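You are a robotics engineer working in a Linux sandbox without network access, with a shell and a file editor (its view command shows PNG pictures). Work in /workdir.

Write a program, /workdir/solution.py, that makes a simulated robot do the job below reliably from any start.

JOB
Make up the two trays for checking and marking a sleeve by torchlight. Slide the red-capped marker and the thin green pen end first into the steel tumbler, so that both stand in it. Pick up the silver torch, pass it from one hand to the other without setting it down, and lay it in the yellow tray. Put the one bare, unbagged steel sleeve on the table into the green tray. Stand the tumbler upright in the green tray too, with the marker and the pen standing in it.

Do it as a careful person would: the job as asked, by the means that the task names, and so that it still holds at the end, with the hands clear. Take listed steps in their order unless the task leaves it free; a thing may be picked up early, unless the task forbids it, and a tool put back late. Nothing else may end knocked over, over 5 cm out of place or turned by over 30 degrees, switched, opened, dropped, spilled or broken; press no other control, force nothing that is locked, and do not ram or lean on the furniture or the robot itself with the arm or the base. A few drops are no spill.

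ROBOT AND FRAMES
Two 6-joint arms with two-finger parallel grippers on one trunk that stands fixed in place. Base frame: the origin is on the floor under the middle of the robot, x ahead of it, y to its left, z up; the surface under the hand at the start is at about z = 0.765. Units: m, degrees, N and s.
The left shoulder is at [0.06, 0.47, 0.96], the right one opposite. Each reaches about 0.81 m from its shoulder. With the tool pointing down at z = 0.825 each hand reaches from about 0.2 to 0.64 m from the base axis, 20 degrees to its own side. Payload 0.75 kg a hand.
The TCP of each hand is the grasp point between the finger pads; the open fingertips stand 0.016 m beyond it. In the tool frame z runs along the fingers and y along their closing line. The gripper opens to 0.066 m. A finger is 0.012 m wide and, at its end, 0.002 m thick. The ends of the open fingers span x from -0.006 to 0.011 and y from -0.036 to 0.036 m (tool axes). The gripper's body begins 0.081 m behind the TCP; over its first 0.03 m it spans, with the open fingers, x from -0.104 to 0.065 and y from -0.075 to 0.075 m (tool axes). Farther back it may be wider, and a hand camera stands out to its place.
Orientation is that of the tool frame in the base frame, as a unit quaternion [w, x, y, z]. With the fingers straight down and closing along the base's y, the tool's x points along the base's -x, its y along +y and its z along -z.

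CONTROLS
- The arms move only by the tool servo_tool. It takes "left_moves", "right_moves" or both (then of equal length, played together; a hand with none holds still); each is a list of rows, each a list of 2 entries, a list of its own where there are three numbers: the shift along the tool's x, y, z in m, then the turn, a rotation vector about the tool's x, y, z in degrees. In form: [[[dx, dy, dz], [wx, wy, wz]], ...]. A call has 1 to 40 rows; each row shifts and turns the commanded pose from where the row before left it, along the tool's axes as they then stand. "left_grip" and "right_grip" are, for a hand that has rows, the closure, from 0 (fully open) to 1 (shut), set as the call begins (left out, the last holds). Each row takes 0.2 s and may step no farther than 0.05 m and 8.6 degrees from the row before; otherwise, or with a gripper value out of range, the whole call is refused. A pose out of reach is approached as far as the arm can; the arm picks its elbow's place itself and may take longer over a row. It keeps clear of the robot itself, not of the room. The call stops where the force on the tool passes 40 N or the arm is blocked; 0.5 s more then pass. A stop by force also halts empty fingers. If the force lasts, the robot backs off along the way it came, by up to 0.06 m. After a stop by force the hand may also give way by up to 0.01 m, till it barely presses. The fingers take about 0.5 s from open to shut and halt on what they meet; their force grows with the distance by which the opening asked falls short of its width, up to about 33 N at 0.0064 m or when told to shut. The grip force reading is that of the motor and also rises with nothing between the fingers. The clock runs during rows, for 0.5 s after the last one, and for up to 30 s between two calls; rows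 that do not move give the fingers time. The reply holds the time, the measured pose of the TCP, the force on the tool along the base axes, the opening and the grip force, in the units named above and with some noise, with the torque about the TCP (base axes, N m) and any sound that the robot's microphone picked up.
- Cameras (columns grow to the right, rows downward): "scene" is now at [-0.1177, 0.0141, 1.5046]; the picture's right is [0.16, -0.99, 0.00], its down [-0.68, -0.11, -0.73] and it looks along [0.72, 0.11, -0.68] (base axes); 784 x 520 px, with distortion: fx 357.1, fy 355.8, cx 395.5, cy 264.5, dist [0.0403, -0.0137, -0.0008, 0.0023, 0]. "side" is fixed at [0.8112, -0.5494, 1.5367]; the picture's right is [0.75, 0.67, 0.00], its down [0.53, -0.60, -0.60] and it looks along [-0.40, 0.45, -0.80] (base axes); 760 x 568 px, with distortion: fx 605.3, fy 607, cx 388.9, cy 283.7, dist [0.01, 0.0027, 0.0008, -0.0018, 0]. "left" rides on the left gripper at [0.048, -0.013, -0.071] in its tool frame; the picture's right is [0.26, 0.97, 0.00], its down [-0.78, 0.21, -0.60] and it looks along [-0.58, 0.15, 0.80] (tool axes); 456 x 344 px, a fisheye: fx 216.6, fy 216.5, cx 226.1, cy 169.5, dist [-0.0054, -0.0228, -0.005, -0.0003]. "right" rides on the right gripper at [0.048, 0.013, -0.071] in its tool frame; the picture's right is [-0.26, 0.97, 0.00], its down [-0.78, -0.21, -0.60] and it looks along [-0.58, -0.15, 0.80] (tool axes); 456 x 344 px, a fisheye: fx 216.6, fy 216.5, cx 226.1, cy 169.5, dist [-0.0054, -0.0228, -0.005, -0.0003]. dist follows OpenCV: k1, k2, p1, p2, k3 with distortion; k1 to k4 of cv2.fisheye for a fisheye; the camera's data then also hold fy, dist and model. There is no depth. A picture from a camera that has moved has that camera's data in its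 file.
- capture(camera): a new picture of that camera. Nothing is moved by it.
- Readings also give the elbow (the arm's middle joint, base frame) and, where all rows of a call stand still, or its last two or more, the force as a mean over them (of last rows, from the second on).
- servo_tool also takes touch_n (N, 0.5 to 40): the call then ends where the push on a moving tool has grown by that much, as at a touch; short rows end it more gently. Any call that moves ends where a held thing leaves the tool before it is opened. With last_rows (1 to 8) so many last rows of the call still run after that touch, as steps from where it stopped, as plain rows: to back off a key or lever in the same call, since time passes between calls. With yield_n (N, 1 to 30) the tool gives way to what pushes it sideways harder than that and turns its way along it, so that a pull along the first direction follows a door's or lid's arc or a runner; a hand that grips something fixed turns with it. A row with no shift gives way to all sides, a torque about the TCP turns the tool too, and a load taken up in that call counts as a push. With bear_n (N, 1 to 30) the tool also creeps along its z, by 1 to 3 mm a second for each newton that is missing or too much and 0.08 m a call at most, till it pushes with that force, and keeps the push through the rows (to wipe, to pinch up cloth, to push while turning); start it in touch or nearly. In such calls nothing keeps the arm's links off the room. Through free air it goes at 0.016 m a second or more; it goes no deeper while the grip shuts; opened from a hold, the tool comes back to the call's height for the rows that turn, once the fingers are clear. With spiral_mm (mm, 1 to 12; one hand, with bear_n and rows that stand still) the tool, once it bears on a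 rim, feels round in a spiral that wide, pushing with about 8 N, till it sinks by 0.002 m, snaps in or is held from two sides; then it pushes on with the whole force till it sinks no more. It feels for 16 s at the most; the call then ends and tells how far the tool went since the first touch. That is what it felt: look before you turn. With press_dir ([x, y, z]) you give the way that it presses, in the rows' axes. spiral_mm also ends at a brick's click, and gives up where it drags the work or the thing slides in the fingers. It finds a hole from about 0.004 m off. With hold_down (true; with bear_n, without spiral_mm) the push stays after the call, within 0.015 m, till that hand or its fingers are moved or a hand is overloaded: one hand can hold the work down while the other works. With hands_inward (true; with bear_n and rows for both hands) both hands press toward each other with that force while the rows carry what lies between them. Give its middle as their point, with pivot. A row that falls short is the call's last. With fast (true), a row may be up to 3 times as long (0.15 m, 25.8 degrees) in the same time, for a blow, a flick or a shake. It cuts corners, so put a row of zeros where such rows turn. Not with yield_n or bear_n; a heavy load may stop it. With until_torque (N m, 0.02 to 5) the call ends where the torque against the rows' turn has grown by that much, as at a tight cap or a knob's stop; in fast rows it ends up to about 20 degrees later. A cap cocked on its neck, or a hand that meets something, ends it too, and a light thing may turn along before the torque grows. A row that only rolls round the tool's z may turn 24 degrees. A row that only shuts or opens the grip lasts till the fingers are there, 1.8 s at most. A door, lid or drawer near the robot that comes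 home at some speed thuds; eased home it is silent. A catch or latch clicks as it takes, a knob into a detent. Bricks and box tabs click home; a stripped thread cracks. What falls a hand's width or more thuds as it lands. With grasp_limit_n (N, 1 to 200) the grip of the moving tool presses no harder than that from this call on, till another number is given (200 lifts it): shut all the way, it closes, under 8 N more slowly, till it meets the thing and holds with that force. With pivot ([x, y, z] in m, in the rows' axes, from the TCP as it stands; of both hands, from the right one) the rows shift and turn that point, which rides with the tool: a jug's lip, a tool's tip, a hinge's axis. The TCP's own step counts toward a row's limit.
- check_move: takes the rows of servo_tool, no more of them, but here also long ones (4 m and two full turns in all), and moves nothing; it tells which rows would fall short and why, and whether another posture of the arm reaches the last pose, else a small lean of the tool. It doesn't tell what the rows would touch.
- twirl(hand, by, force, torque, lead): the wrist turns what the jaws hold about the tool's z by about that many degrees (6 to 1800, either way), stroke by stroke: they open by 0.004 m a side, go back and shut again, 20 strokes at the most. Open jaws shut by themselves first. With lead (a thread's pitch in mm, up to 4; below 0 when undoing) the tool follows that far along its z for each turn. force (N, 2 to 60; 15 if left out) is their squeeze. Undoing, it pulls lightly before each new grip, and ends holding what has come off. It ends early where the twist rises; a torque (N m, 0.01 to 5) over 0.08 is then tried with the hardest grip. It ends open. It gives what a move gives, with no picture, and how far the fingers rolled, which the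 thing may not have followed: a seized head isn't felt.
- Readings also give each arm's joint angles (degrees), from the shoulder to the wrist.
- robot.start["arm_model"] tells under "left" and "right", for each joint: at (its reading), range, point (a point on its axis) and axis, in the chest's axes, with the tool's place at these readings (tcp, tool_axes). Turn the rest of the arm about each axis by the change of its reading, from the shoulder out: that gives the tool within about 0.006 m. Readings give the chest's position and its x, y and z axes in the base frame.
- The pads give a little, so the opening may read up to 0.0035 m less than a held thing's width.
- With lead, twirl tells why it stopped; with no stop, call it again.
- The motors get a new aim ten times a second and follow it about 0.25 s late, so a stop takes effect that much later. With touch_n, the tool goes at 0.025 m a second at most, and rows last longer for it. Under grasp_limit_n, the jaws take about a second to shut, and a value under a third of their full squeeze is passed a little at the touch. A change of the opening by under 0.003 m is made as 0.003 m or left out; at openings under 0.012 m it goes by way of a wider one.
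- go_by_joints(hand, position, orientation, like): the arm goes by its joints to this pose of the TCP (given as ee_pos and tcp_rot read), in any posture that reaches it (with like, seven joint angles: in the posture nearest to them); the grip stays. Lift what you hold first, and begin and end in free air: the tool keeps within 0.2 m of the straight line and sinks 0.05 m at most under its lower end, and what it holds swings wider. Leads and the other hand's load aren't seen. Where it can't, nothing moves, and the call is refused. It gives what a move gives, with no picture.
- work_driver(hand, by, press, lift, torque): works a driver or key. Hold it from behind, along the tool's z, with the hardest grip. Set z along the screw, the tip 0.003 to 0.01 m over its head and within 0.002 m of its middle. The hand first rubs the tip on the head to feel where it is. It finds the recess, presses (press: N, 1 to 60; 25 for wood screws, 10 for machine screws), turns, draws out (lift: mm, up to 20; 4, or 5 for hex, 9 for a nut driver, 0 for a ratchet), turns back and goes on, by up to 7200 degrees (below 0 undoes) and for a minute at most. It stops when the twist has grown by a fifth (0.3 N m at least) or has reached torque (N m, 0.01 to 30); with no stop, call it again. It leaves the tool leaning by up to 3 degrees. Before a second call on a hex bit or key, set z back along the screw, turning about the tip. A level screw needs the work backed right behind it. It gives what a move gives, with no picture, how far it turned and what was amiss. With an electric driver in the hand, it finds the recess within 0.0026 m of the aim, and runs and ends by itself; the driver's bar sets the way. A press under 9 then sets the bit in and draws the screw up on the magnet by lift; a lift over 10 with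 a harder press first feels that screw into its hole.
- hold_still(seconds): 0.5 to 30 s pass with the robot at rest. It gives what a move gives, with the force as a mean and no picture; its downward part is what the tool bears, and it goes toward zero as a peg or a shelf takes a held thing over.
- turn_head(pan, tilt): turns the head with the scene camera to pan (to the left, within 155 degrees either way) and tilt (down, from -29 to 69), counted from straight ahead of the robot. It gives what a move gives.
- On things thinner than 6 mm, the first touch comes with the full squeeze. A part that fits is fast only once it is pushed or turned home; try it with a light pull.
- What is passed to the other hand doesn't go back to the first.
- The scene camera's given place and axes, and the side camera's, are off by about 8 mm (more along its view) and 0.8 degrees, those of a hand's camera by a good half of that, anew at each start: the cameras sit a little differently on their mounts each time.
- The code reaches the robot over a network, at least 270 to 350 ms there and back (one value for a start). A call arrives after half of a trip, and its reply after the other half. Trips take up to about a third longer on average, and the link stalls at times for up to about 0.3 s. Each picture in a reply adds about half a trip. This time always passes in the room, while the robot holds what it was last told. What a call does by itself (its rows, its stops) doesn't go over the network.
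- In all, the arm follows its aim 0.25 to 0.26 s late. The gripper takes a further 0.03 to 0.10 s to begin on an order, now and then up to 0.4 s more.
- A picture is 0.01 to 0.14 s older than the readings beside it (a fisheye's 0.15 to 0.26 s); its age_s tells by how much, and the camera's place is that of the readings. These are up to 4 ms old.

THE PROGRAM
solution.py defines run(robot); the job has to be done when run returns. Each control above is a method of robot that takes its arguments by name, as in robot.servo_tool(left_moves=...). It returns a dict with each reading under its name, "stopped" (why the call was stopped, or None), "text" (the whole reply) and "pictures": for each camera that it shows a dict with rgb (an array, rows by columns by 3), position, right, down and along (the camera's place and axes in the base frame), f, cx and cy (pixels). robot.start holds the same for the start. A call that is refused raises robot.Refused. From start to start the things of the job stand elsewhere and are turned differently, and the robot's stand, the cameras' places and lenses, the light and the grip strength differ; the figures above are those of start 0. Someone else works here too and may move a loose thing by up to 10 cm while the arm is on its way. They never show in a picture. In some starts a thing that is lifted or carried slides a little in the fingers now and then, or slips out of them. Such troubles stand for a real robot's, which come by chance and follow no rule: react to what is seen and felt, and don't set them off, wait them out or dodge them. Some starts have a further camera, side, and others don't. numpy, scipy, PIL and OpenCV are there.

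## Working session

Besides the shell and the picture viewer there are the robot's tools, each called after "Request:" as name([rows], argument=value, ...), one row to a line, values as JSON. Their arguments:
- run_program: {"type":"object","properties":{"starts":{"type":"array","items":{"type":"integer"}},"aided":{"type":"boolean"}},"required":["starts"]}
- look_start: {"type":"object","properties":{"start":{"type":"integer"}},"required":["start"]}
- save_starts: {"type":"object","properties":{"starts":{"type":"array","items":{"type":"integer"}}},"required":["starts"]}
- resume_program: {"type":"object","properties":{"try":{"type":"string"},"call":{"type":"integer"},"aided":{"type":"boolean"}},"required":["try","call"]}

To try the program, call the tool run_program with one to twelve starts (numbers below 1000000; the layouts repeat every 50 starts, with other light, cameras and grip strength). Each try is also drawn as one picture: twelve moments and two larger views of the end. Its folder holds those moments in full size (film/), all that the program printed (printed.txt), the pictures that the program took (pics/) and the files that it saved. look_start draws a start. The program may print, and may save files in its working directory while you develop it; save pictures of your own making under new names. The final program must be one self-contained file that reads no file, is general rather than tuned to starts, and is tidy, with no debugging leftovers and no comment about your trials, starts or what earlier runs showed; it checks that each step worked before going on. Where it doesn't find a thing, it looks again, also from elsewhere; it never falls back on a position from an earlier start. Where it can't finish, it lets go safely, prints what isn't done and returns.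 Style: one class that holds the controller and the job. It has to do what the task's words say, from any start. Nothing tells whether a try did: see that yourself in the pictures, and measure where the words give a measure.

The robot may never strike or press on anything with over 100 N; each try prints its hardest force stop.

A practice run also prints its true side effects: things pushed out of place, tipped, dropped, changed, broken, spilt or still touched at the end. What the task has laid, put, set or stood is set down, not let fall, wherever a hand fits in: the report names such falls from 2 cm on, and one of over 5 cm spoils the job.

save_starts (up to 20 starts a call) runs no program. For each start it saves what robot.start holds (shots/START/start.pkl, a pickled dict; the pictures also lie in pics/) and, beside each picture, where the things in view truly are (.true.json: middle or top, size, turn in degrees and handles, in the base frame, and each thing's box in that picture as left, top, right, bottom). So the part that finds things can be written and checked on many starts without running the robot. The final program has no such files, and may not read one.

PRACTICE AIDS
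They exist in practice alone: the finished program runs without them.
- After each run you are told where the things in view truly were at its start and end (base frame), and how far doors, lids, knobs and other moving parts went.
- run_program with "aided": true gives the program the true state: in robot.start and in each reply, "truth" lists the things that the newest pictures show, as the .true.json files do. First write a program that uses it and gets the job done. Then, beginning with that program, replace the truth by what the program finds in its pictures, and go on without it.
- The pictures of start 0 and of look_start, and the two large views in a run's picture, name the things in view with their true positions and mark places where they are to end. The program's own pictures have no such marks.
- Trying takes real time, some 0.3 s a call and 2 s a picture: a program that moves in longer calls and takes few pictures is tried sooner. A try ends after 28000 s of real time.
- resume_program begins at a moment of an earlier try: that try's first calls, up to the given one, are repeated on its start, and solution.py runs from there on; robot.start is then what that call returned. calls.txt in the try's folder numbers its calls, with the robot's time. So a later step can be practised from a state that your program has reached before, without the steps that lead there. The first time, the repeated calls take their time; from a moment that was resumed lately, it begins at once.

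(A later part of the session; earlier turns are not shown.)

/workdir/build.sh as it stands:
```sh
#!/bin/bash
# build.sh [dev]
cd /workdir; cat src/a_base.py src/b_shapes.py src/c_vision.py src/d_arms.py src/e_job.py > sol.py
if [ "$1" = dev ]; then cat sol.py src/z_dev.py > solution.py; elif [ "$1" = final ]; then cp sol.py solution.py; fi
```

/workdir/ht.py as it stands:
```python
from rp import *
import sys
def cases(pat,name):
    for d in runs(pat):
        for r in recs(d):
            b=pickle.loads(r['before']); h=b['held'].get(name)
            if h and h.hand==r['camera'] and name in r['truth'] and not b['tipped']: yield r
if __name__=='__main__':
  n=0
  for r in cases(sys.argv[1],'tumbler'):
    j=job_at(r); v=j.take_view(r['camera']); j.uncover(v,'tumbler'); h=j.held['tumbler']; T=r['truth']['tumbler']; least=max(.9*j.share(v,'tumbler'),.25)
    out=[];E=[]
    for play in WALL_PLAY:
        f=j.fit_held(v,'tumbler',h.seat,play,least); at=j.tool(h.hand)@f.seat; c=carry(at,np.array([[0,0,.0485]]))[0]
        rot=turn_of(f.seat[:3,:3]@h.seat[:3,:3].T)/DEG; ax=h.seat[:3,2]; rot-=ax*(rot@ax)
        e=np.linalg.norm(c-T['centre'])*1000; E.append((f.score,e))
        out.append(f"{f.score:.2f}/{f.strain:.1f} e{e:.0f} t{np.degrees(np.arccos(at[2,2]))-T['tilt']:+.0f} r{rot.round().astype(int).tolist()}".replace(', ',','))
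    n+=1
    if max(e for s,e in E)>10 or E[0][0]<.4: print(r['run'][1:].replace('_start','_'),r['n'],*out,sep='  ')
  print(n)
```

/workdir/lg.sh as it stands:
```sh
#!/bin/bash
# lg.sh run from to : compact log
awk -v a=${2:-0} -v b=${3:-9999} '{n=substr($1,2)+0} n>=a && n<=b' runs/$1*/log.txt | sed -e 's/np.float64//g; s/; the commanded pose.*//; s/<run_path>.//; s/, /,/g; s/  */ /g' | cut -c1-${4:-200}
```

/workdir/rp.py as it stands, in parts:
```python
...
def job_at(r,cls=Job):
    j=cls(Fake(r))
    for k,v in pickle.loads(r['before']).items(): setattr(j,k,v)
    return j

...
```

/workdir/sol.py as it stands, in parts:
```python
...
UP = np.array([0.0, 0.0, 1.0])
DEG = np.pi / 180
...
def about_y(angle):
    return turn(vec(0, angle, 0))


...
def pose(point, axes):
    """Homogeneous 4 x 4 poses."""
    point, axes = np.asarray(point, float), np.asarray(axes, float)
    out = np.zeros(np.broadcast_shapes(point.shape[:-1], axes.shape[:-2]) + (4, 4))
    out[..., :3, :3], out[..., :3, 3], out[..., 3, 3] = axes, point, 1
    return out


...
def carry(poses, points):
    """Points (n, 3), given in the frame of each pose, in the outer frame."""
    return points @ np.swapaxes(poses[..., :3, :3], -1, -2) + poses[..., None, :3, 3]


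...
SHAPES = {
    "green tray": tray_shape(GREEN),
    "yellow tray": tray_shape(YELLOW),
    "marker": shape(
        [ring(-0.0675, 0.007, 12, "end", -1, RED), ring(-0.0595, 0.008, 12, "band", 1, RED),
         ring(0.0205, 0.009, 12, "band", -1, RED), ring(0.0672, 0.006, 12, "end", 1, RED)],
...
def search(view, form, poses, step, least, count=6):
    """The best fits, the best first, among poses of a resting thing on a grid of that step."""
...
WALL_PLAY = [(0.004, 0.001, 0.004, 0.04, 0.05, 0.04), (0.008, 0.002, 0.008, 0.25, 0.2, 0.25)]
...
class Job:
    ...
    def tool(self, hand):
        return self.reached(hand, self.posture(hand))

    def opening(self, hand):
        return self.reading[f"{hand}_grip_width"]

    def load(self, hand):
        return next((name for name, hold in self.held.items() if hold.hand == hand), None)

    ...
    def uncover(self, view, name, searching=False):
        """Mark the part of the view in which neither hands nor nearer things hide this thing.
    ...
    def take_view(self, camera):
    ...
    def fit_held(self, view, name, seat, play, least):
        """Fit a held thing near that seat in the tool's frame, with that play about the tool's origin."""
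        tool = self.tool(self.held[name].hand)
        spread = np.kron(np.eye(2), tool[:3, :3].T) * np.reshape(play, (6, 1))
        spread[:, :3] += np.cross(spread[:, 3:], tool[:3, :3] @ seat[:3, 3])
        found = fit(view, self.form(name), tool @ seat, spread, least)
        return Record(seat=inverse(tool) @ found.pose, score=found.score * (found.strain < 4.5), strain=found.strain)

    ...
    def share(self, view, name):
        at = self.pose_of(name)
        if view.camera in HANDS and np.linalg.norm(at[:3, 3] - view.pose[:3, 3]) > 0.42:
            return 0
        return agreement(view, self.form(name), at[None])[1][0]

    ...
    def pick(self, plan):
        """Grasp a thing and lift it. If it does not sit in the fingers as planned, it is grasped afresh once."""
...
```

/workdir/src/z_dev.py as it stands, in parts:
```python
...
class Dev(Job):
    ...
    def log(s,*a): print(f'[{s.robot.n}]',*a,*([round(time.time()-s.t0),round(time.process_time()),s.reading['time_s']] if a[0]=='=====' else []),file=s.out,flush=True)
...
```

```bash
cd /workdir; cat src/c_vision.py | sed -n 95,226p; ls runs | sed 's/_start.*//' | uniq -c | tr '\n' ' '
```

```text
    field, tints = layers(view, blur)
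    local = inverse(view.pose) @ poses
    points, across, shown, _ = outline(form, inverse(local)[:, :3, 3])
    places = pixels(view.lens, carry(local, points))
    du, dv = np.moveaxis(unit(pixels(view.lens, carry(local, points + 0.001 * across)) - places), -1, 0)
    found = sample(field, places)
    weight = shown * sample(view.free, places)
    total = (weight * (found[..., 0] * (du * du - dv * dv) + found[..., 1] * 2 * du * dv)).sum(1)
    share = weight.sum(1) / np.maximum(shown.sum(1), 1)
    score = total / np.maximum(weight.sum(1), least * shown.sum(1) + 1)
    if len(form.spots):
        places = pixels(view.lens, carry(local, form.spots[:, :3]))
        found, tint, weight = sample(tints, places), form.spots[:, 3].astype(int), form.spots[:, 4]
        value = np.where(tint == STEEL, found[..., :3].max(-1), found[:, np.arange(len(tint)), tint - 1])
        missing, weight = np.where(weight > 0, 1 - value, value), abs(weight) * sample(view.free, places)
        score = score - (weight * missing).sum(1) / np.maximum(weight.sum(1) / abs(form.spots[:, 4]).sum(), 0.3)
    return score, share


def pixel_size(view, point):
    return np.linalg.norm(point - view.pose[:3, 3]) / view.lens["f"]


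def marks(view, form, at):
    """The shape's edge marks that show at that pose: points (shape's frame), ways across
    (base axes), tints, and the size of a pixel at each."""
    points, across, shown, tint = outline(form, carry(inverse(at), view.pose[None, :3, 3]))
    points, across = points[shown], across[shown] @ at[:3, :3].T
    size = np.linalg.norm(carry(at, points) - view.pose[:3, 3], axis=1) / view.lens["f"]
    return points, across, tint[shown[0]], size


def leverage(points, across, at):
    """How far each mark moves across its edge for each part of a twist of the pose."""
    return np.hstack([across, np.cross(points @ at[:3, :3].T, across)])


def measure_edges(view, form, at, reach):
    """Look for each edge mark of the shape at that pose, up to reach pixels aside. Gives the
    marks that are found, the ways across, how far off they are seen, and their weights."""
    points, across, tint, size = marks(view, form, at)
    steps = np.arange(-reach - 2, reach + 2.1, 0.5)
    rails = carry(at, points)[:, None] + (size[:, None] * steps)[..., None] * across[:, None]
    places = pixels(view.lens, carry(inverse(view.pose), rails))
    tone, steps = sample(view.tone, places), steps[4:-4]
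    strength = np.linalg.norm(tone[:, 5:-3] - tone[:, 3:-5], axis=-1) / np.sqrt(3)
    colour = sample(layers(view, 0)[1], places)[np.arange(len(tint)), :, tint - 1]
    strength *= np.where(tint[:, None] == STEEL, 1, np.clip(2 * (colour[:, :-8] - colour[:, 8:]), 0, 1))
    peak = (strength * np.exp(-0.7 * (steps / reach) ** 2)).argmax(1)
    inner = np.clip(peak, 1, len(steps) - 2)
    before, top, after = (strength[np.arange(len(peak)), inner + k] for k in (-1, 0, 1))
    offset = steps[inner] + 0.5 * np.clip((after - before) / np.maximum(2 * (2 * top - before - after), 1e-6), -1, 1)
    good = (peak == inner) & (top > 1.5 * view.floor) & (sample(view.free, places).min(1) > 0.9)
    weight = np.where(tint == STEEL, 0.6, 1.0) / size
    return points[good], across[good], (offset * size)[good], weight[good]


def fit(view, form, at, spread, least=0.5):
    """The shape's pose in the view, near the expected one. spread: rows of twists, each of one
    standard deviation. Also gives what the picture says of the twist from the expected pose."""
    points, across, _, size = marks(view, form, at)
    effect = leverage(points, across, at) @ spread.T / size[:, None]
    power, mix = np.linalg.eigh(2 * effect.T @ effect / max(len(points), 1))
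    spread, reach = mix.T @ spread, np.sqrt(np.maximum(power, 1e-9))
    chance, kept, level, count = np.random.default_rng(0), np.zeros((1, len(spread))), 1.3 * reach.max(), 3000
    while True:
        steps = chance.normal(size=(count, len(spread))) * np.minimum(1.3, level / reach)
        tries = np.vstack([kept, kept[np.arange(count) % len(kept)] + steps])
        score, _ = agreement(view, form, twisted(at, tries @ spread), int(np.clip(level / 2, 0, 4)), least)
        kept = tries[np.argsort(0.006 * (tries ** 2).sum(1) - score)[:12]]
        if level < 1:
            break
        level, count = min(level / 2, 6), 500

    amount = kept[0]
    for aside in (4, 3, 2.5):
        now = twisted(at, amount @ spread)
        points, across, offset, weight = measure_edges(view, form, now, aside)
        rows = leverage(points, across, now) * weight[:, None]
        wanted = offset * weight + rows @ (amount @ spread)
        for _ in range(4):
            trust = rows.T / (1 + (wanted - rows @ (amount @ spread)) ** 2)
            info, pull = trust @ rows, trust @ wanted
            amount = np.linalg.solve(spread @ info @ spread.T + np.eye(len(spread)), spread @ pull)
    now = twisted(at, amount @ spread)
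    score, share = agreement(view, form, np.stack([now, twisted(at, kept[0] @ spread)]), 0, least)
    return Record(pose=now, score=score.mean(), share=share[0], info=info, pull=pull, strain=np.linalg.norm(amount))


def stripe_votes(view, name, poses):
    """For each pose of a pen and each of its stripes: the point, the pixel, and the vote of the view,
    by the length that it sees. A stripe should show its tint more than both its sides do."""
    z, tint, weight = STRIPES[name].T
    radius, tint = SHAPES[name].rest[2, 3], tint.astype(int)
    points = carry(poses, vec(0, 0, z))
    rays = points - view.pose[:3, 3]
    across = np.cross(rays, poses[:, None, :3, 2])
    length = np.linalg.norm(across, axis=-1) / (rays ** 2).sum(-1) * np.linalg.norm(rays.mean((0, 1)))
    light = np.log(view.tone.max(2))
    maps = cv2.GaussianBlur(np.dstack([*view.tints[:RED], -light / 0.3, light / 0.15]), (0, 0),
                            0.3 * radius / pixel_size(view, points.mean((0, 1))))
    rows = [points + side * radius * unit(across) for side in (-2, 0, 2)]
    places = [pixels(view.lens, carry(inverse(view.pose), row)) for row in rows]
    left, middle, right = (sample(maps, at)[:, np.arange(len(z)), tint - 1] for at in places)
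    ridge = np.clip(middle - np.maximum(left, right) - 0.3 * (tint == DARK), 0, 1)
    lacking = np.select([tint == BRIGHT, tint == DARK], [0.3, 1 - ridge], np.clip(1 - 2 * middle, 0, 1))
    return points, places[1], length * weight * (ridge - 0.5 * lacking * (weight > 0))


def promising(view, form, points):
    """Which of these points are in view and have the shape's cue near them."""
    tint, reach = form.cue
    plain = (view.tints[tint - 1] * view.free < 0.2).astype(np.uint8)
    local = carry(inverse(view.pose), points)
    places = pixels(view.lens, local)[None]
    aside = sample(cv2.distanceTransform(plain, cv2.DIST_L2, 3), places)[0]
    near = aside * np.linalg.norm(local, axis=1) / view.lens["f"] < reach
    return near & (sample(lens_mask(view.lens), places)[0] > 0.5)


def search(view, form, poses, step, least, count=6):
    """The best fits, the best first, among poses of a resting thing on a grid of that step."""
    size = pixel_size(view, poses[:, :3, 3].mean(0))
    score, _ = agreement(view, form, poses, int(np.clip(round(step / size / 2), 1, 4)), least)
    spread = np.diag([step, step, 0.5 * size, 0, 0, 0.12 * (form.period > 0)])
    fits = []
    while len(fits) < count and score.max() > 0:
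        best = poses[score.argmax()]
        fits.append(fit(view, form, best, spread, least))
        near = np.linalg.norm(poses[:, :3, 3] - best[:3, 3], axis=1) < 2.5 * step
        score[near & (poses[:, :3, 2] @ best[:3, 2] > 0.8)] = -1
    return sorted(fits, key=lambda found: -found.score)
      1 003       3 004       1 005       1 006       2 007      12 008       1 009       6 010       2 011      12 012       1 013       6 014       1 015       1 016       1 017       1 018       1 019      12 020       1 021       1 022      12 023      12 024      12 025      12 026       1 027      12 028 
```

```bash
cd /workdir; ./build.sh; cat > ht2.py <<'EOF'
from ht import *
out=[]
for r in cases(sys.argv[1],'tumbler'):
    j=job_at(r); v=j.take_view(r['camera']); j.uncover(v,'tumbler'); h=j.held['tumbler']; T=r['truth']['tumbler']; least=max(.9*j.share(v,'tumbler'),.25)
    ax=h.seat[:3,2]; tilt=np.degrees(np.arctan2(-ax[0],-ax[2]))   # rotation about y that takes -z to axis
    def ev(f):
        at=j.tool(h.hand)@f.seat; c=carry(at,np.array([[0,0,.0485]]))[0]; a=f.seat[:3,2]
        return dict(score=float(f.score),strain=float(f.strain),e=np.linalg.norm(c-T['centre'])*1000,t=np.degrees(np.arccos(at[2,2]))-T['tilt'],ang=np.degrees(np.arctan2(-a[0],-a[2])))
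    F={}
    for ang in np.arange(-14,15)*6.0+tilt:
        if min(0,tilt)-14<ang<max(0,tilt)+14:
            seat=pose(0*UP,about_y((ang-tilt)*DEG))@h.seat
            F[round(ang-tilt)]=ev(j.fit_held(v,'tumbler',seat,(0.004,0.001,0.004,0.04,0.04,0.04),least))
    old=[ev(j.fit_held(v,'tumbler',h.seat,p,least)) for p in WALL_PLAY]
    mid=pose(0*UP,about_y(-tilt*DEG/3))@h.seat
    new=[ev(j.fit_held(v,'tumbler',s,p,least)) for s,p in ((mid,(0.008,0.002,0.008,0.05,0.2,0.05)),(h.seat,(0.008,0.002,0.008,0.05,0.2,0.05)))]
    out.append(dict(run=r['run'],n=r['n'],tilt=tilt,w=j.opening(h.hand),F=F,old=old,new=new,share=least,true_tilt=T['tilt']))
pickle.dump(out,open(sys.argv[2],'wb')); print(len(out))
EOF
(time python ht2.py 020,023,024 ht_a.pkl) 2>&1 | grep -E "^[0-9]|real|Error" & (time python ht2.py 025,026,028 ht_b.pkl) 2>&1 | grep -E "^[0-9]|real|Error"; wait
```

```text
85
real	3m4.646s
133
real	4m53.928s
```

```bash
cd /workdir; cat > ht3.py <<'EOF'
import pickle,numpy as np
C=pickle.load(open('ht_a.pkl','rb'))+pickle.load(open('ht_b.pkl','rb'))
def bad(f): return f['e']>12 or abs(f['t'])>8
for c in C:
    F=c['F']; best=max(F,key=lambda k:F[k]['score']); s=F[0]
    if bad(s) or bad(F[best]) or s['score']<0.35 or abs(F[best]['ang']-c['tilt'])>8:
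        print(c['run'][1:].replace('_start','_'),c['n'],f"tilt{c['tilt']:+.0f} w{c['w']*1000:.1f} sh{c['share']:.2f}|",' '.join(f"{f['ang']:+.0f}:{f['score']*100:.0f}{'' if bad(f) else '*'}" for k,f in sorted(F.items())))
print(len(C))
EOF
python ht3.py
```

```text
20_66 172 tilt+42 w5.3 sh0.41| -12:24 -6:24 +1:24 +5:23 +12:29 +23:38 +29:44 +36:53* +40:61* +42:55* +50:70 +55:61
20_68 128 tilt+42 w9.6 sh0.56| -12:8 -7:6 -0:1 +5:2 +12:2 +19:7 +28:10 +34:14 +37:15* +45:34* +47:47 +60:0
23_82 166 tilt+10 w3.2 sh0.56| -12:36 -6:43 +3:53 +4:48 +4:51 +5:0 +21:33
23_83 163 tilt+32 w4.3 sh0.62| -10:16 -3:18 +5:26 +22:0* +22:71* +22:70* +22:73* +22:70* +34:46* +39:0*
23_83 165 tilt+32 w4.4 sh0.58| -9:11 -2:23 +4:31 +17:40* +22:59* +22:62* +22:62* +22:64* +35:0 +39:0
23_85 124 tilt+42 w1.9 sh0.41| -12:27 -2:42 +5:47 +7:50 +7:49 +11:0 +23:29 +32:21 +37:28 +43:31 +51:33 +53:42
24_100 128 tilt+42 w6.7 sh0.52| -12:18 -5:17 +1:19 +7:20 +15:30 +20:34 +25:31 +39:62* +40:59* +41:56* +42:56* +52:68
24_104 160 tilt-32 w4.2 sh0.48| -41:55 -35:63 -29:68 -25:78* -20:80* -17:84* -13:76* -8:0 -4:46 +10:30
24_105 166 tilt-42 w6.9 sh0.46| -50:38* -48:39* -41:44* -37:45* -34:45* -29:46 -23:39 -17:34 -6:32 -0:29 +3:27 +10:20
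24_105 172 tilt-42 w4.6 sh0.33| -53:27 -48:25 -42:26* -33:32* -31:32* -25:39* -21:41* -15:44 -12:0 -10:0 +10:0 +12:0
24_105 174 tilt-42 w4.6 sh0.33| -51:20 -48:22 -42:23 -34:31 -30:35* -26:38* -24:41* -15:23 -12:26 +1:10 +7:11 +11:13
25_115 157 tilt+42 w6.1 sh0.31| -11:8 -6:11 +2:18 +7:20 +15:20 +24:40 +30:0 +30:57 +36:0 +39:50* +49:47* +53:49
25_116 158 tilt+42 w5.1 sh0.52| -13:7 -6:6 -0:5 +6:10 +14:11 +19:12 +26:18 +38:50* +39:55* +43:40 +45:42 +53:27
25_120 165 tilt+42 w3.8 sh0.48| -14:18 -5:13 -0:18 +6:16 +18:29 +28:51* +28:62* +28:59* +30:55* +37:53 +46:42* +52:38*
25_79 160 tilt-42 w6.5 sh0.27| -53:53* -47:49* -42:47* -38:48* -32:52* -27:53 -24:53 -20:0 -9:18 +0:34 +8:24 +16:33
26_121 187 tilt-42 w4.6 sh0.29| -53:36 -46:42 -40:48 -36:54* -33:55* -28:55* -25:52* -13:40 -12:38 -3:25 +4:22 +12:19
26_122 140 tilt+42 w6.7 sh0.50| -12:6 -3:11 -0:18 +8:14 +12:15 +18:16 +28:23 +31:28 +40:46* +42:38* +57:0 +57:50
26_124 131 tilt+42 w6.1 sh0.48| -12:8 -6:11 +4:0 +5:19 +13:20 +20:0 +25:0 +31:36 +39:37* +41:42* +45:37* +53:43
26_124 134 tilt+42 w6.1 sh0.47| -13:10 -3:0 +2:0 +8:23 +13:19 +20:18 +27:33 +32:37 +37:33* +42:34* +45:31* +52:37
26_124 136 tilt+42 w5.8 sh0.49| -13:16 -7:17 -1:14 +9:20 +14:18 +20:18 +25:15 +40:0* +40:45* +41:46* +47:46* +53:52
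26_126 136 tilt+42 w7.5 sh0.48| -13:11 -6:10 +0:8 +6:0 +11:20 +20:15 +25:14 +35:20 +42:40* +43:37* +44:32* +59:50
26_127 138 tilt-32 w8.3 sh0.47| -44:47 -39:46* -33:39* -27:30* -19:24 -14:26 -9:26 -3:15 +1:12 +9:14
26_127 141 tilt-32 w8.1 sh0.43| -44:33 -38:36* -33:32* -25:23* -18:27 -13:26 -8:25 -7:23 -2:0 +10:16
26_127 143 tilt-32 w8.0 sh0.43| -44:33* -38:30* -32:31* -26:32* -20:26 -13:29 -8:28 -6:25 -3:24 +11:15
26_127 145 tilt-32 w8.0 sh0.43| -44:44 -39:45 -33:43* -26:34* -19:34 -15:32 -9:28 -3:24 +4:17 +11:16
26_129 139 tilt-42 w6.6 sh0.29| -52:51* -47:48* -42:54* -36:64* -32:68* -28:60 -24:55 -21:0 -14:0 +1:29 +10:26 +17:38
26_129 141 tilt-42 w6.6 sh0.30| -54:48 -47:46* -42:46* -36:46* -31:48* -27:48 -21:38 -16:32 -5:30 +0:27 +10:0 +17:40
26_79 146 tilt-42 w6.6 sh0.27| -51:53* -46:54* -41:62* -37:64* -32:65* -27:64 -23:61 -18:0 -13:0 -3:19 +5:0 +11:22
26_79 148 tilt-42 w6.6 sh0.36| -52:42* -46:48* -41:56* -36:58* -32:58* -27:59 -21:52 -17:53 -9:0 +2:24 +7:18 +19:43
28_131 154 tilt-21 w3.5 sh0.44| -31:59 -26:70 -21:63 -17:62 -4:87* -4:87* -3:86* -3:0*
28_131 156 tilt-21 w3.5 sh0.52| -33:54 -27:58 -24:56 -20:56 -4:80* -3:82* -3:81* -3:0*
28_133 250 tilt+32 w3.2 sh0.55| -10:21 -2:23 +5:29 +16:46* +16:44* +17:39* +23:42 +23:0 +37:14 +42:14
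28_133 266 tilt+32 w4.0 sh0.58| -10:12 +1:19 +8:34* +14:55* +15:57* +17:49* +17:49* +18:0* +34:22 +40:22
28_133 268 tilt+32 w3.6 sh0.49| -10:17 -2:23 +14:0* +14:67* +14:72* +15:64* +15:0* +18:0* +35:23 +43:12
28_133 270 tilt+32 w3.6 sh0.49| -10:11 +2:28 +5:30 +14:64* +14:64* +16:60* +17:53* +26:33 +36:31 +41:13
28_133 274 tilt+32 w3.6 sh0.55| -9:14 +3:29 +14:0* +14:65* +14:67* +14:59* +18:51* +24:41 +34:36 +46:9
28_133 278 tilt+32 w3.6 sh0.55| -4:0 +6:0* +11:0* +12:69* +12:68* +12:64* +14:0* +31:32 +32:29 +42:15
28_134 164 tilt-10 w3.2 sh0.44| -23:33 -19:38 -12:35 -5:32 -4:33 +11:26 +12:26
28_134 166 tilt-10 w3.2 sh0.42| -25:31 -22:34 -11:35 -5:29 +2:23 +12:27 +12:25
28_134 168 tilt-10 w3.2 sh0.46| -25:32 -19:34 -12:32* +0:27 +2:30 +2:30 +5:21
28_138 202 tilt-42 w9.0 sh0.33| -53:47 -47:48* -42:49* -38:49 -34:49 -29:43 -21:39 -13:26 -8:23 -2:22 +6:19 +11:18
28_138 204 tilt-42 w8.7 sh0.32| -52:46* -48:51* -41:51 -38:53 -34:53 -28:44 -20:30 -15:25 -6:18 +0:17 +6:19 +13:23
28_138 206 tilt-42 w6.2 sh0.29| -54:27 -47:27 -40:39 -35:41* -30:38* -28:32* -15:27 -12:32* -6:29 +3:24 +5:23 +9:24
28_151 144 tilt+21 w4.1 sh0.52| -8:46 -6:46 +0:35 +7:46* +13:49* +13:47* +24:21 +34:17
28_151 146 tilt+21 w3.7 sh0.58| -9:40 -3:45 -0:41 +8:37 +13:51* +13:48* +26:16 +28:13
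218
```

```bash
cd /workdir; F='\] (marker|pen|sleeve|green tray|torch|yellow tray) (ok|MISS)'; ./lg.sh 028_start131 150 172 190 | grep -v -E "$F"; echo; ./lg.sh 028_start133 262 290 190 | grep -v -E "$F"; cat > sp.py <<'EOF'
import glob,re,numpy as np
rows=[]
for f in sorted(glob.glob('runs/02[0-9]*/log.txt')):
    L=[l for l in open(f) if re.match(r'\[\d+\] (slide|travel|pressed|grip|GONE)',l)]
    for i in range(4,len(L)-1):
        if ' pressed ' in L[i] and re.search(r'grip \w+ 0.026 ->',L[i+1]) and 'GONE? green' in L[i-3]:
            e=[np.array(eval(re.search(r'err (\[.*?\])',L[k]).group(1).replace('np.float64',''))) for k in (i-1,i)]
            rows.append((round(e[0][2]-3,1),f.split('/')[1][1:].replace('_start','_')))
print(sorted(rows,reverse=True))
EOF
python sp.py | sed 's/np.float64//g; s/[()'"'"']//g'
```

```text
[150] pressed right [0.599,-0.318,0.848] err [1.5,-1.0,0.8] [0.4,-0.5,-0.1] q [23.0,45.0,63.0,-21.0,68.0,-76.0] F [5.6,2.6,6.2] w 0.0258 0.6
[151] grip right 0 -> 0.0096 32.9 F [3.0,2.0,6.6]
[152] LOOK right () d [1.1,-1.3,0.4] e [-1.8,-0.3,-1.6]
[152] tumbler ok [(0.43,0.7,2.3),(0.52,0.65,1.4)] est-true [0.4,4.4,-3.1] tilt 4 held [-39.9,-24.4,80.2] axis [0.393,-0.089,-0.915]
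[153] slide right [0.6,-0.318,0.899] err [-2.2,-0.5,-7.1] [0.2,1.1,0.5] q [23.0,42.0,59.0,-20.0,75.0,-79.0] F [3.2,1.6,-8.2] w 0.0035 32.9
[154] LOOK right () d [0.8,-1.4,0.5] e [-1.8,-0.2,-1.8]
[154] tumbler ok [(0.61,0.57,1.8),(0.67,0.51,0.8)] est-true [-4.2,14.7,5.7] tilt 17 held [-29.5,-27.6,73.4] axis [0.367,-0.064,-0.928]
[155] travel right [0.456,-0.004,0.901] err [1.8,-1.0,1.5] [-0.3,-0.5,-0.4] q [53.0,43.0,57.0,-12.0,61.0,-136.0] F [-15.8,-20.5,-1.1] w 0.0035 33.0
[156] LOOK right ('green tray','tumbler') d [4.4,-2.6,-2.3] e [-1.3,-0.6,-1.1]
[156] tumbler ok [(0.57,0.53,1.4),(0.75,0.62,1.7)] est-true [-18.6,-3.1,-1.5] tilt 19 held [-36.9,-25.0,80.4] axis [0.404,-0.09,-0.911]
[157] travel right [0.535,-0.046,0.91] err [-0.0,1.5,0.9] [-0.2,-0.1,-0.0] q [44.0,46.0,50.0,-8.0,61.0,-145.0] F [-20.0,-18.5,-3.0] w 0.0035 32.5
[158] GONE? green tray False 0.44 [(0.56,1.2),(0.72,1.8),(0.75,0.4)] seat moved [8.6,-1.8,-3.9] [0.7,3.1,0.2]
[159] slide right [0.533,-0.046,0.891] err [0.6,-0.2,0.7] [0.5,-0.1,0.1] q [44.0,48.0,48.0,-6.0,62.0,-147.0] F [-10.8,-10.6,-0.7] w 0.0035 33.2
[160] slide right [0.533,-0.046,0.845] err [2.4,1.5,13.0] [0.4,-0.9,0.0] q [44.0,50.0,51.0,-7.0,57.0,-145.0] F [-3.6,-4.6,11.8] w 0.0035 32.7
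[161] pressed right [0.533,-0.046,0.848] err [2.4,1.8,10.2] [0.4,-1.2,-0.1] q [44.0,50.0,51.0,-8.0,57.0,-145.0] F [-7.9,-7.5,4.2] w 0.0035 32.7
[162] grip right 0.026 -> 0.0255 0.1 F [-3.6,-3.7,2.2]
[163] slide right [0.511,-0.055,0.923] err [1.0,0.3,-3.5] [-0.4,0.5,-0.2] q [45.0,41.0,56.0,-7.0,62.0,-145.0] F [19.3,19.5,-0.3] w 0.0255 0.2
[165] travel right [0.28,-0.47,1.06] err [-3.3,-0.2,5.9] [0.5,-1.8,0.0] q [-1.0,-29.0,117.0,2.0,90.0,-2.0] F [10.4,1.2,5.5] w 0.0255 0.1
[166] grip right 0.066 -> 0.0655 0.0 F [10.3,1.1,6.1]
[167] LOOK scene ('tumbler','green tray') d [-9.2,-1.0,16.0] e [-0.5,-0.6,-0.1]
[167] tumbler ok [(0.48,1.0,2.1)] est-true [-9.3,4.6,-5.5] tilt 18
[168] LOOK scene ('green tray','yellow tray') d [-8.8,0.3,15.6] e [-0.6,-0.6,-0.1]
[168] tumbler ok [(0.45,1.0,1.5)] est-true [-9.1,5.1,-5.5] tilt 18
[169] travel right [0.423,-0.142,0.92] err [-0.9,-1.2,-9.8] [-0.1,1.1,0.3] q [42.0,29.0,76.0,3.0,74.0,-6.0] F [-14.2,-12.6,-1.6] w 0.0655 0.0
[170] LOOK right ('tumbler','pen') d [1.7,-2.5,-2.9] e [-2.2,-0.0,-0.8]
[170] tumbler MISS [(0.19,1.0,3.2),(0.3,1.0,1.8),(0.27,1.0,1.9),(0.21,1.0,0.9)] est-true [-9.3,4.9,-5.5] tilt 18
[171] travel right [0.303,-0.062,0.96] err [-0.7,1.3,0.8] [0.0,0.3,-0.1] q [57.0,40.0,50.0,6.0,108.0,11.0] F [-14.7,-23.0,-7.3] w 0.0655 0.1
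[172] LOOK right ('tumbler','pen') d [3.2,-2.7,-0.8] e [-2.5,-1.4,-1.0]
[172] tumbler ok [(0.44,0.82,1.8)] est-true [-14.6,2.9,-5.5] tilt 18

[262] slide left [0.654,0.213,0.881] err [0.5,0.5,0.2] [0.1,0.1,0.3] q [-24.0,45.0,61.0,2.0,44.0,9.0] F [-22.3,9.8,0.3] w 0.026 0.0
[263] slide left [0.671,0.206,0.852] err [-2.7,0.7,-0.9] [0.2,0.3,-0.2] q [-24.0,51.0,55.0,1.0,44.0,10.0] F [-22.2,9.1,1.8] w 0.026 0.0
[264] pressed left [0.671,0.206,0.852] err [-2.3,0.3,-2.2] [0.2,0.1,-0.4] q [-24.0,51.0,55.0,1.0,44.0,10.0] F [8.7,-5.2,3.5] w 0.026 0.1
[265] grip left 0 -> 0.004 25.7 F [3.2,-2.1,3.9]
[266] LOOK left () d [5.1,2.6,2.2] e [-1.0,-1.1,1.6]
[266] tumbler ok [(0.44,0.58,4.7),(0.6,0.55,2.1)] est-true [3.5,2.4,0.4] tilt 16 held [24.2,23.8,78.5] axis [-0.252,0.089,-0.964]
[267] slide left [0.669,0.207,0.9] err [-2.8,0.8,-11.1] [0.3,1.4,0.3] q [-24.0,49.0,51.0,1.0,51.0,10.0] F [-1.4,1.0,-9.8] w 0.0036 26.2
[268] LOOK left () d [6.0,3.0,2.0] e [-0.9,-1.1,1.6]
[268] tumbler ok [(0.59,0.58,5.5),(0.74,0.55,2.1)] est-true [4.6,2.8,0.8] tilt 15 held [23.9,23.5,78.5] axis [-0.245,0.09,-0.965]
[269] travel left [0.559,0.516,0.904] err [1.7,-0.2,7.0] [-0.5,-1.4,0.2] q [6.0,22.0,90.0,-3.0,53.0,29.0] F [-0.1,0.3,4.5] w 0.0036 26.0
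[270] LOOK left ('green tray','tumbler') d [4.9,3.3,0.3] e [-0.0,-1.2,2.0]
[270] tumbler ok [(0.36,0.61,3.9),(0.69,0.55,2.1)] est-true [3.6,2.6,0.8] tilt 1 held [23.8,23.3,78.6] axis [-0.244,0.092,-0.966]
[271] travel left [0.552,0.44,0.904] err [-0.4,-0.0,-1.5] [0.0,0.3,-0.1] q [-2.0,22.0,92.0,-5.0,53.0,37.0] F [20.4,-0.5,-2.5] w 0.0036 25.6
[272] GONE? green tray False 0.44 [(0.3,3.3),(0.53,3.1),(0.91,0.9)] seat moved [52.9,-34.8,2.5] [35.1,32.6,17.1]
[273] travel left [0.592,0.56,0.944] err [-0.3,-1.1,2.3] [-0.1,-0.2,-0.2] q [12.0,28.0,73.0,-8.0,67.0,52.0] F [3.6,1.7,5.3] w 0.0036 25.8
[274] LOOK left ('green tray','tumbler') d [4.6,3.5,1.6] e [0.2,-0.9,2.0]
[274] tumbler ok [(0.51,0.58,4.9),(0.7,0.56,2.1)] est-true [2.8,3.3,2.3] tilt 0 held [23.6,23.4,78.7] axis [-0.241,0.09,-0.966]
[275] travel left [0.546,0.445,0.904] err [1.1,1.8,-1.0] [0.2,-0.0,0.1] q [0.0,22.0,92.0,-10.0,54.0,57.0] F [16.4,0.4,-3.2] w 0.0036 26.2
[276] GONE? green tray False 0.3 [(0.26,2.7),(0.59,3.0),(0.89,0.6)] seat moved [57.2,-36.0,-1.4] [32.8,35.3,9.7]
[277] travel left [0.626,0.565,0.904] err [0.0,-1.7,-0.4] [0.2,-0.2,-0.2] q [13.0,40.0,61.0,-11.0,69.0,68.0] F [-2.4,-1.3,3.9] w 0.0036 26.2
[278] LOOK left ('green tray','tumbler') d [5.5,4.7,1.4] e [0.2,-0.6,2.1]
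[278] tumbler ok [(0.31,0.64,2.8),(0.65,0.55,2.3)] est-true [-5.1,12.5,-9.8] tilt 2 held [45.2,17.3,83.6] axis [-0.437,0.17,-0.883]
[279] travel left [0.534,0.472,0.915] err [0.7,2.0,1.1] [-0.0,-0.0,0.2] q [12.0,28.0,82.0,-29.0,77.0,130.0] F [2.9,1.7,5.1] w 0.0036 26.3
[280] GONE? green tray False 0.16 [(0.2,2.8),(0.58,3.3)] seat moved [17.5,-42.4,3.3] [39.2,10.8,12.5]
[281] slide left [0.523,0.481,0.912] err [-0.4,-0.2,0.7] [0.4,0.2,-0.3] q [21.0,18.0,116.0,-80.0,54.0,166.0] F [13.1,5.2,-6.7] w 0.0036 25.9
[282] slide left [0.523,0.481,0.866] err [-0.6,-0.1,0.5] [-0.4,0.6,0.2] q [21.0,25.0,117.0,-86.0,53.0,175.0] F [-2.6,-0.6,3.7] w 0.0036 25.8
[283] pressed left [0.523,0.481,0.869] err [-0.3,0.0,-3.9] [-0.6,0.6,0.4] q [21.0,26.0,117.0,-87.0,53.0,175.0] F [0.4,-0.5,3.8] w 0.0036 26.2
[284] grip left 0.026 -> 0.0256 0.4 F [-2.4,-2.1,-0.1]
[285] slide left [0.48,0.524,0.901] err [0.8,-0.6,2.7] [0.0,-0.7,-0.1] q [30.0,17.0,121.0,-78.0,60.0,172.0] F [12.5,5.1,-7.2] w 0.0256 0.0
[286] travel left [0.28,0.47,1.06] err [-1.3,0.1,5.7] [-0.4,-0.8,0.0] q [0.0,-28.0,115.0,-1.0,92.0,2.0] F [0.3,0.8,-8.9] w 0.0256 0.0
[287] grip left 0.066 -> 0.0656 0.0 F [-3.2,-1.4,-3.1]
[288] LOOK scene ('tumbler','green tray') d [-12.7,-0.0,6.7] e [-0.7,-0.8,0.2]
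[288] tumbler MISS [(0.15,0.93,1.6),(0.49,0.57,1.1),(0.45,0.89,0.8),(0.43,0.53,0.5)] est-true [23.5,-0.2,3.5] tilt 64
[289] travel left [0.505,0.466,0.96] err [0.3,2.8,-8.5] [-0.0,0.8,0.4] q [-0.0,19.0,84.0,-0.0,78.0,2.0] F [-16.6,0.2,-1.7] w 0.0656 0.0
[290] LOOK left ('tumbler','tumbler') d [4.6,3.3,2.2] e [0.1,-1.0,2.0]
[290] tumbler MISS [(0.23,1.0,2.0),(0.21,0.85,0.4),(0.19,0.94,0.7),(0.17,0.73,0.8)] est-true [23.5,-0.2,3.5] tilt 64
[10.2, 28_134, 10.0, 28_131, 9.2, 28_137, 6.8, 25_79, 6.7, 25_117, 6.4, 26_124, 6.1, 23_82, 5.9, 20_72, 5.1, 23_86, 4.1, 23_88, 3.8, 28_151, 3.3, 20_75, 3.0, 26_129, 2.8, 28_138, 2.7, 23_81, 2.5, 25_114, 2.4, 23_77, 2.3, 23_80, 2.1, 25_115, 2.0, 24_100, 1.8, 24_109, 1.8, 23_79, 1.7, 25_113, 1.7, 23_87, 1.4, 25_100, 1.4, 24_103, 1.3, 24_104, 1.2, 28_135, 1.2, 25_120, 1.1, 26_120, 1.1, 20_73, 1.0, 20_76, 0.9, 28_136, 0.9, 26_125, 0.8, 28_132, 0.8, 25_109, 0.7, 20_74, 0.6, 26_127, 0.6, 26_123, 0.4, 26_79, 0.4, 26_130, 0.4, 24_107, 0.4, 24_101, 0.4, 20_70, 0.4, 20_69, 0.4, 20_65, 0.2, 24_105, 0.1, 26_122, 0.0, 26_126, 0.0, 25_112, 0.0, 23_78, -0.1, 26_128, -0.2, 24_111, -0.2, 20_64, -0.3, 24_108, -0.4, 24_110, -0.4, 23_83, -0.5, 26_121, -0.5, 25_119, -0.5, 25_116, -0.5, 20_67, -0.6, 25_118, -1.2, 23_89, -1.4, 23_85, -1.5, 28_152, -1.9, 28_139, -2.0, 20_68, -2.3, 24_106, -2.4, 20_66, -2.5, 28_133, -3.1, 24_102]
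```

```bash
cd /workdir; cat > ht4.py <<'EOF'
import pickle,numpy as np,itertools
C=pickle.load(open('ht_a.pkl','rb'))+pickle.load(open('ht_b.pkl','rb'))
C=[c for c in C if c['w']>0.0012]
def bad(f): return f['e']>12 or abs(f['t'])>8
def rep(tag,pick,show=False):
    P=[pick(c) for c in C]; ok=[(c,f) for c,(s,f) in zip(C,P) if s>0.3]
    print(tag,'unseen',len(C)-len(ok),'bad',sum(bad(f) for c,f in ok),'t>5',sum(abs(f['t'])>5 for c,f in ok),'mean e %.2f t %.2f'%(np.mean([f['e'] for c,f in ok]),np.mean([abs(f['t']) for c,f in ok])))
    if show: print('   ',[(c['run'][1:].replace('_start','_'),c['n'],round(c['tilt']),round(f['ang']),round(f['e']),round(f['t'])) for c,f in ok if bad(f)], [(c['run'][1:].replace('_start','_'),c['n']) for c,(s,f) in zip(C,P) if s<=0.3])
key=lambda p:p[0]
def old(c):
    a,b=c['old']; return max([(a['score'],a),(b['score']-.08-(.05 if a['score']>.3 else .015)*b['strain']**2,b)],key=key)
rep('old',old,True)
for k in (0,1):
  for a0,b0 in ((.08,.015),(.05,.015),(.03,.02),(0.05,.0)):
    def new(c):
        a=c['old'][0]; b=c['new'][k]; return max([(a['score'],a),(b['score']-a0-b0*b['strain']**2,b)],key=key)
    rep(f'wide{k} {a0} {b0}',new,(a0,b0)==(.05,.015))
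for a0,b0,s0 in itertools.product((0,.03,.06),(.002,.004,.006),(0,.005)):
    def multi(c):
        sg=-np.sign(round(c['tilt']))
        L=[(f['score']-s0*f['strain']**2*(k!=0)-(a0+b0*abs(f['ang']-c['tilt']))*(k!=0),f) for k,f in c['F'].items() if k==0 or 0<k*sg<=abs(c['tilt'])+3]
        return max(L,key=key)
    rep(f'multi {a0} {b0} {s0}',multi,(a0,b0,s0)==(.03,.004,0))
EOF
python ht4.py
```

```text
old unseen 6 bad 12 t>5 17 mean e 5.37 t 1.43
    [('23_82', 166, 10, 4, 16, 3), ('24_104', 160, -32, -28, 9, -9), ('25_116', 158, 42, 43, 15, 2), ('26_120', 170, 42, 43, 12, 1), ('26_121', 187, -42, -40, 3, -10), ('28_131', 154, -21, -22, 16, -15), ('28_131', 156, -21, -24, 22, -16), ('28_133', 250, 32, 23, 14, -7), ('28_133', 278, 32, 26, 16, 11), ('28_134', 164, -10, -15, 13, 7), ('28_137', 137, 42, 39, 15, -2), ('28_138', 204, -42, -41, 14, 0)] [('23_85', 124), ('24_105', 172), ('24_105', 174), ('26_121', 308), ('26_127', 141), ('26_127', 143)]
wide0 0.08 0.015 unseen 6 bad 9 t>5 14 mean e 5.19 t 1.23
wide0 0.05 0.015 unseen 5 bad 10 t>5 13 mean e 5.30 t 1.21
    [('23_82', 166, 10, 4, 16, 3), ('24_104', 160, -32, -28, 9, -9), ('24_105', 172, -42, -15, 16, 10), ('25_116', 158, 42, 43, 15, 2), ('26_120', 170, 42, 43, 12, 1), ('26_121', 187, -42, -40, 3, -10), ('28_133', 250, 32, 23, 14, -7), ('28_134', 164, -10, -15, 13, 7), ('28_137', 137, 42, 37, 20, -1), ('28_138', 204, -42, -41, 14, 0)] [('23_85', 124), ('24_105', 174), ('26_121', 308), ('26_127', 141), ('26_127', 143)]
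wide0 0.03 0.02 unseen 4 bad 8 t>5 12 mean e 5.25 t 1.17
wide0 0.05 0.0 unseen 0 bad 14 t>5 12 mean e 5.65 t 1.24
wide1 0.08 0.015 unseen 5 bad 12 t>5 17 mean e 5.39 t 1.42
wide1 0.05 0.015 unseen 5 bad 14 t>5 17 mean e 5.48 t 1.43
    [('20_66', 172, 42, 50, 19, 6), ('20_68', 128, 42, 61, 21, 17), ('23_82', 166, 10, 4, 16, 3), ('25_115', 139, 42, 60, 20, 18), ('25_115', 159, 42, 41, 18, 1), ('25_116', 158, 42, 43, 15, 2), ('26_120', 170, 42, 43, 12, 1), ('26_121', 187, -42, -40, 3, -10), ('26_122', 140, 42, 57, 13, 15), ('26_127', 145, -32, -38, 5, 8), ('28_133', 250, 32, 23, 14, -7), ('28_134', 164, -10, -15, 13, 7), ('28_137', 137, 42, 39, 15, -2), ('28_138', 204, -42, -41, 14, 0)] [('23_85', 124), ('24_105', 172), ('24_105', 174), ('26_121', 308), ('26_127', 143)]
wide1 0.03 0.02 unseen 5 bad 13 t>5 14 mean e 5.51 t 1.32
wide1 0.05 0.0 unseen 1 bad 18 t>5 18 mean e 5.89 t 1.54
multi 0 0.002 0 unseen 0 bad 8 t>5 6 mean e 5.31 t 1.01
multi 0 0.002 0.005 unseen 0 bad 6 t>5 8 mean e 5.25 t 0.95
multi 0 0.004 0 unseen 0 bad 8 t>5 9 mean e 5.29 t 1.02
multi 0 0.004 0.005 unseen 2 bad 6 t>5 9 mean e 5.24 t 0.98
multi 0 0.006 0 unseen 1 bad 8 t>5 11 mean e 5.20 t 1.16
multi 0 0.006 0.005 unseen 2 bad 7 t>5 12 mean e 5.22 t 1.20
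multi 0.03 0.002 0 unseen 0 bad 8 t>5 8 mean e 5.25 t 0.99
multi 0.03 0.002 0.005 unseen 2 bad 6 t>5 10 mean e 5.24 t 1.02
multi 0.03 0.004 0 unseen 1 bad 6 t>5 9 mean e 5.19 t 0.97
    [('23_82', 166, 10, 4, 18, 2), ('23_85', 124, 42, 7, 57, -3), ('28_134', 164, -10, -12, 13, 6), ('28_134', 166, -10, -11, 13, 2), ('28_138', 204, -42, -41, 13, 0), ('28_138', 206, -42, -40, 8, 9)] [('24_105', 172)]
multi 0.03 0.004 0.005 unseen 2 bad 8 t>5 12 mean e 5.24 t 1.22
multi 0.03 0.006 0 unseen 2 bad 9 t>5 12 mean e 5.24 t 1.19
multi 0.03 0.006 0.005 unseen 2 bad 8 t>5 12 mean e 5.27 t 1.24
multi 0.06 0.002 0 unseen 0 bad 8 t>5 10 mean e 5.30 t 1.05
multi 0.06 0.002 0.005 unseen 2 bad 8 t>5 11 mean e 5.33 t 1.10
multi 0.06 0.004 0 unseen 2 bad 8 t>5 11 mean e 5.25 t 1.20
multi 0.06 0.004 0.005 unseen 2 bad 8 t>5 12 mean e 5.29 t 1.24
multi 0.06 0.006 0 unseen 2 bad 9 t>5 12 mean e 5.34 t 1.25
multi 0.06 0.006 0.005 unseen 3 bad 9 t>5 13 mean e 5.28 t 1.28
```

```bash
cd /workdir; cat > hs2.py <<'EOF'
from ht import *
name=sys.argv[3]; H=SHAPES[name].walls[-1,0]/2
out=[]
for r in cases(sys.argv[1],name):
    j=job_at(r); v=j.take_view(r['camera']); j.uncover(v,name); h=j.held[name]; T=r['truth'][name]; least=max(.9*j.share(v,name),.25)
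    ax=h.seat[:3,2]; tilt=np.degrees(np.arctan2(-ax[0],-ax[2]))
    def ev(f):
        at=j.tool(h.hand)@f.seat; c=carry(at,np.array([[0,0,H]]))[0]; a=f.seat[:3,2]
        return dict(score=float(f.score),strain=float(f.strain),e=np.linalg.norm(c-T['centre'])*1000,t=np.degrees(np.arccos(at[2,2]))-T['tilt'],ang=np.degrees(np.arctan2(-a[0],-a[2])),side=np.degrees(np.arcsin(a[1])))
    F={}
    for sw in np.linspace(0,-tilt,1+round(abs(tilt)/6)):
        F[round(sw)]=ev(j.fit_held(v,name,pose(0*UP,about_y(sw*DEG))@h.seat,(0.004,0.001,0.004,0.04,0.04,0.04),least))
    old=[ev(j.fit_held(v,name,h.seat,p,least)) for p in WALL_PLAY]
    new=[ev(j.fit_held(v,name,h.seat,p,least)) for p in ((0.01,0.002,0.01,0.06,0.08,0.06),)]
    out.append(dict(run=r['run'],n=r['n'],tilt=tilt,w=j.opening(h.hand),F=F,old=old,new=new,share=least,true_tilt=T['tilt']))
pickle.dump(out,open(sys.argv[2],'wb')); print(len(out))
EOF
(time python hs2.py 020,023,024,025,026,028 hs_s.pkl sleeve) 2>&1 | grep -E "^[0-9]|real|Error" & (time python hs2.py 020,023,024,025,026,028 hs_t.pkl tumbler) 2>&1 | grep -E "^[0-9]|real|Error"; wait
cat > hs4.py <<'EOF'
import pickle,numpy as np,itertools
def bad(f): return f['e']>12 or abs(f['t'])>8
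key=lambda p:p[0]
for fn in ('hs_s.pkl','hs_t.pkl'):
    C=[c for c in pickle.load(open(fn,'rb')) if c['w']>0.0012]
    def rep(tag,pick,show=False):
        P=[pick(c) for c in C]; ok=[(c,f) for c,(s,f) in zip(C,P) if s>0.3]
        print(fn,tag,len(C),'unseen',len(C)-len(ok),'bad',sum(bad(f) for c,f in ok),'t>5',sum(abs(f['t'])>5 for c,f in ok),'mean e %.2f t %.2f'%(np.mean([f['e'] for c,f in ok]),np.mean([abs(f['t']) for c,f in ok])))
        if show: print('   ',[(c['run'][1:].replace('_start','_'),c['n'],round(c['tilt']),round(f['ang']),round(f['e']),round(f['t'])) for c,f in ok if bad(f)], [(c['run'][1:].replace('_start','_'),c['n']) for c,(s,f) in zip(C,P) if s<=0.3])
    def wide(a,b): return (b['score']-.08-(.05 if a['score']>.3 else .015)*b['strain']**2,b)
    def old(c):
        a,b=c['old']; return max([(a['score'],a),wide(a,b)],key=key)
    def swings(c): return [(f['score']-(.02+.003*abs(k))*(k!=0),f) for k,f in c['F'].items()]
    rep('old',old,True)
    rep('multi',lambda c:max(swings(c),key=key),True)
    def both(c):
        s=max(swings(c),key=key); return max([s,wide(dict(score=s[0]),c['new'][0])],key=key)
    rep('multi+narrow',both,True)
    def both2(c):
        s=max(swings(c),key=key); return max([s,wide(dict(score=s[0]),c['old'][1])],key=key)
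    rep('multi+oldwide',both2,True)
EOF
python hs4.py
```

```text
189
real	4m9.725s
218
real	5m32.617s
hs_s.pkl old 189 unseen 0 bad 0 t>5 1 mean e 3.90 t 1.03
    [] []
hs_s.pkl multi 189 unseen 0 bad 0 t>5 1 mean e 4.03 t 0.98
    [] []
hs_s.pkl multi+narrow 189 unseen 0 bad 0 t>5 1 mean e 4.03 t 0.98
    [] []
hs_s.pkl multi+oldwide 189 unseen 0 bad 0 t>5 1 mean e 4.03 t 0.98
    [] []
hs_t.pkl old 218 unseen 6 bad 12 t>5 17 mean e 5.37 t 1.43
    [('23_82', 166, 10, 4, 16, 3), ('24_104', 160, -32, -28, 9, -9), ('25_116', 158, 42, 43, 15, 2), ('26_120', 170, 42, 43, 12, 1), ('26_121', 187, -42, -40, 3, -10), ('28_131', 154, -21, -22, 16, -15), ('28_131', 156, -21, -24, 22, -16), ('28_133', 250, 32, 23, 14, -7), ('28_133', 278, 32, 26, 16, 11), ('28_134', 164, -10, -15, 13, 7), ('28_137', 137, 42, 39, 15, -2), ('28_138', 204, -42, -41, 14, 0)] [('23_85', 124), ('24_105', 172), ('24_105', 174), ('26_121', 308), ('26_127', 141), ('26_127', 143)]
hs_t.pkl multi 218 unseen 0 bad 9 t>5 11 mean e 5.29 t 1.06
    [('23_82', 166, 10, 4, 18, 2), ('23_85', 124, 42, 7, 56, -3), ('24_105', 172, -42, -15, 14, 10), ('25_115', 157, 42, 30, 10, 9), ('28_133', 250, 32, 23, 14, -6), ('28_134', 164, -10, -12, 13, 6), ('28_134', 166, -10, -11, 13, 2), ('28_138', 204, -42, -41, 13, 0), ('28_138', 206, -42, -40, 8, 9)] []
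hs_t.pkl multi+narrow 218 unseen 0 bad 8 t>5 10 mean e 5.29 t 1.02
    [('23_82', 166, 10, 4, 18, 2), ('23_85', 124, 42, 7, 56, -3), ('24_105', 172, -42, -15, 14, 10), ('28_133', 250, 32, 23, 14, -6), ('28_134', 164, -10, -12, 13, 6), ('28_134', 166, -10, -11, 13, 2), ('28_138', 204, -42, -41, 13, 0), ('28_138', 206, -42, -40, 8, 9)] []
hs_t.pkl multi+oldwide 218 unseen 0 bad 9 t>5 11 mean e 5.29 t 1.06
    [('23_82', 166, 10, 4, 18, 2), ('23_85', 124, 42, 7, 56, -3), ('24_105', 172, -42, -15, 14, 10), ('25_115', 157, 42, 30, 10, 9), ('28_133', 250, 32, 23, 14, -6), ('28_134', 164, -10, -12, 13, 6), ('28_134', 166, -10, -11, 13, 2), ('28_138', 204, -42, -41, 13, 0), ('28_138', 206, -42, -40, 8, 9)] []
```

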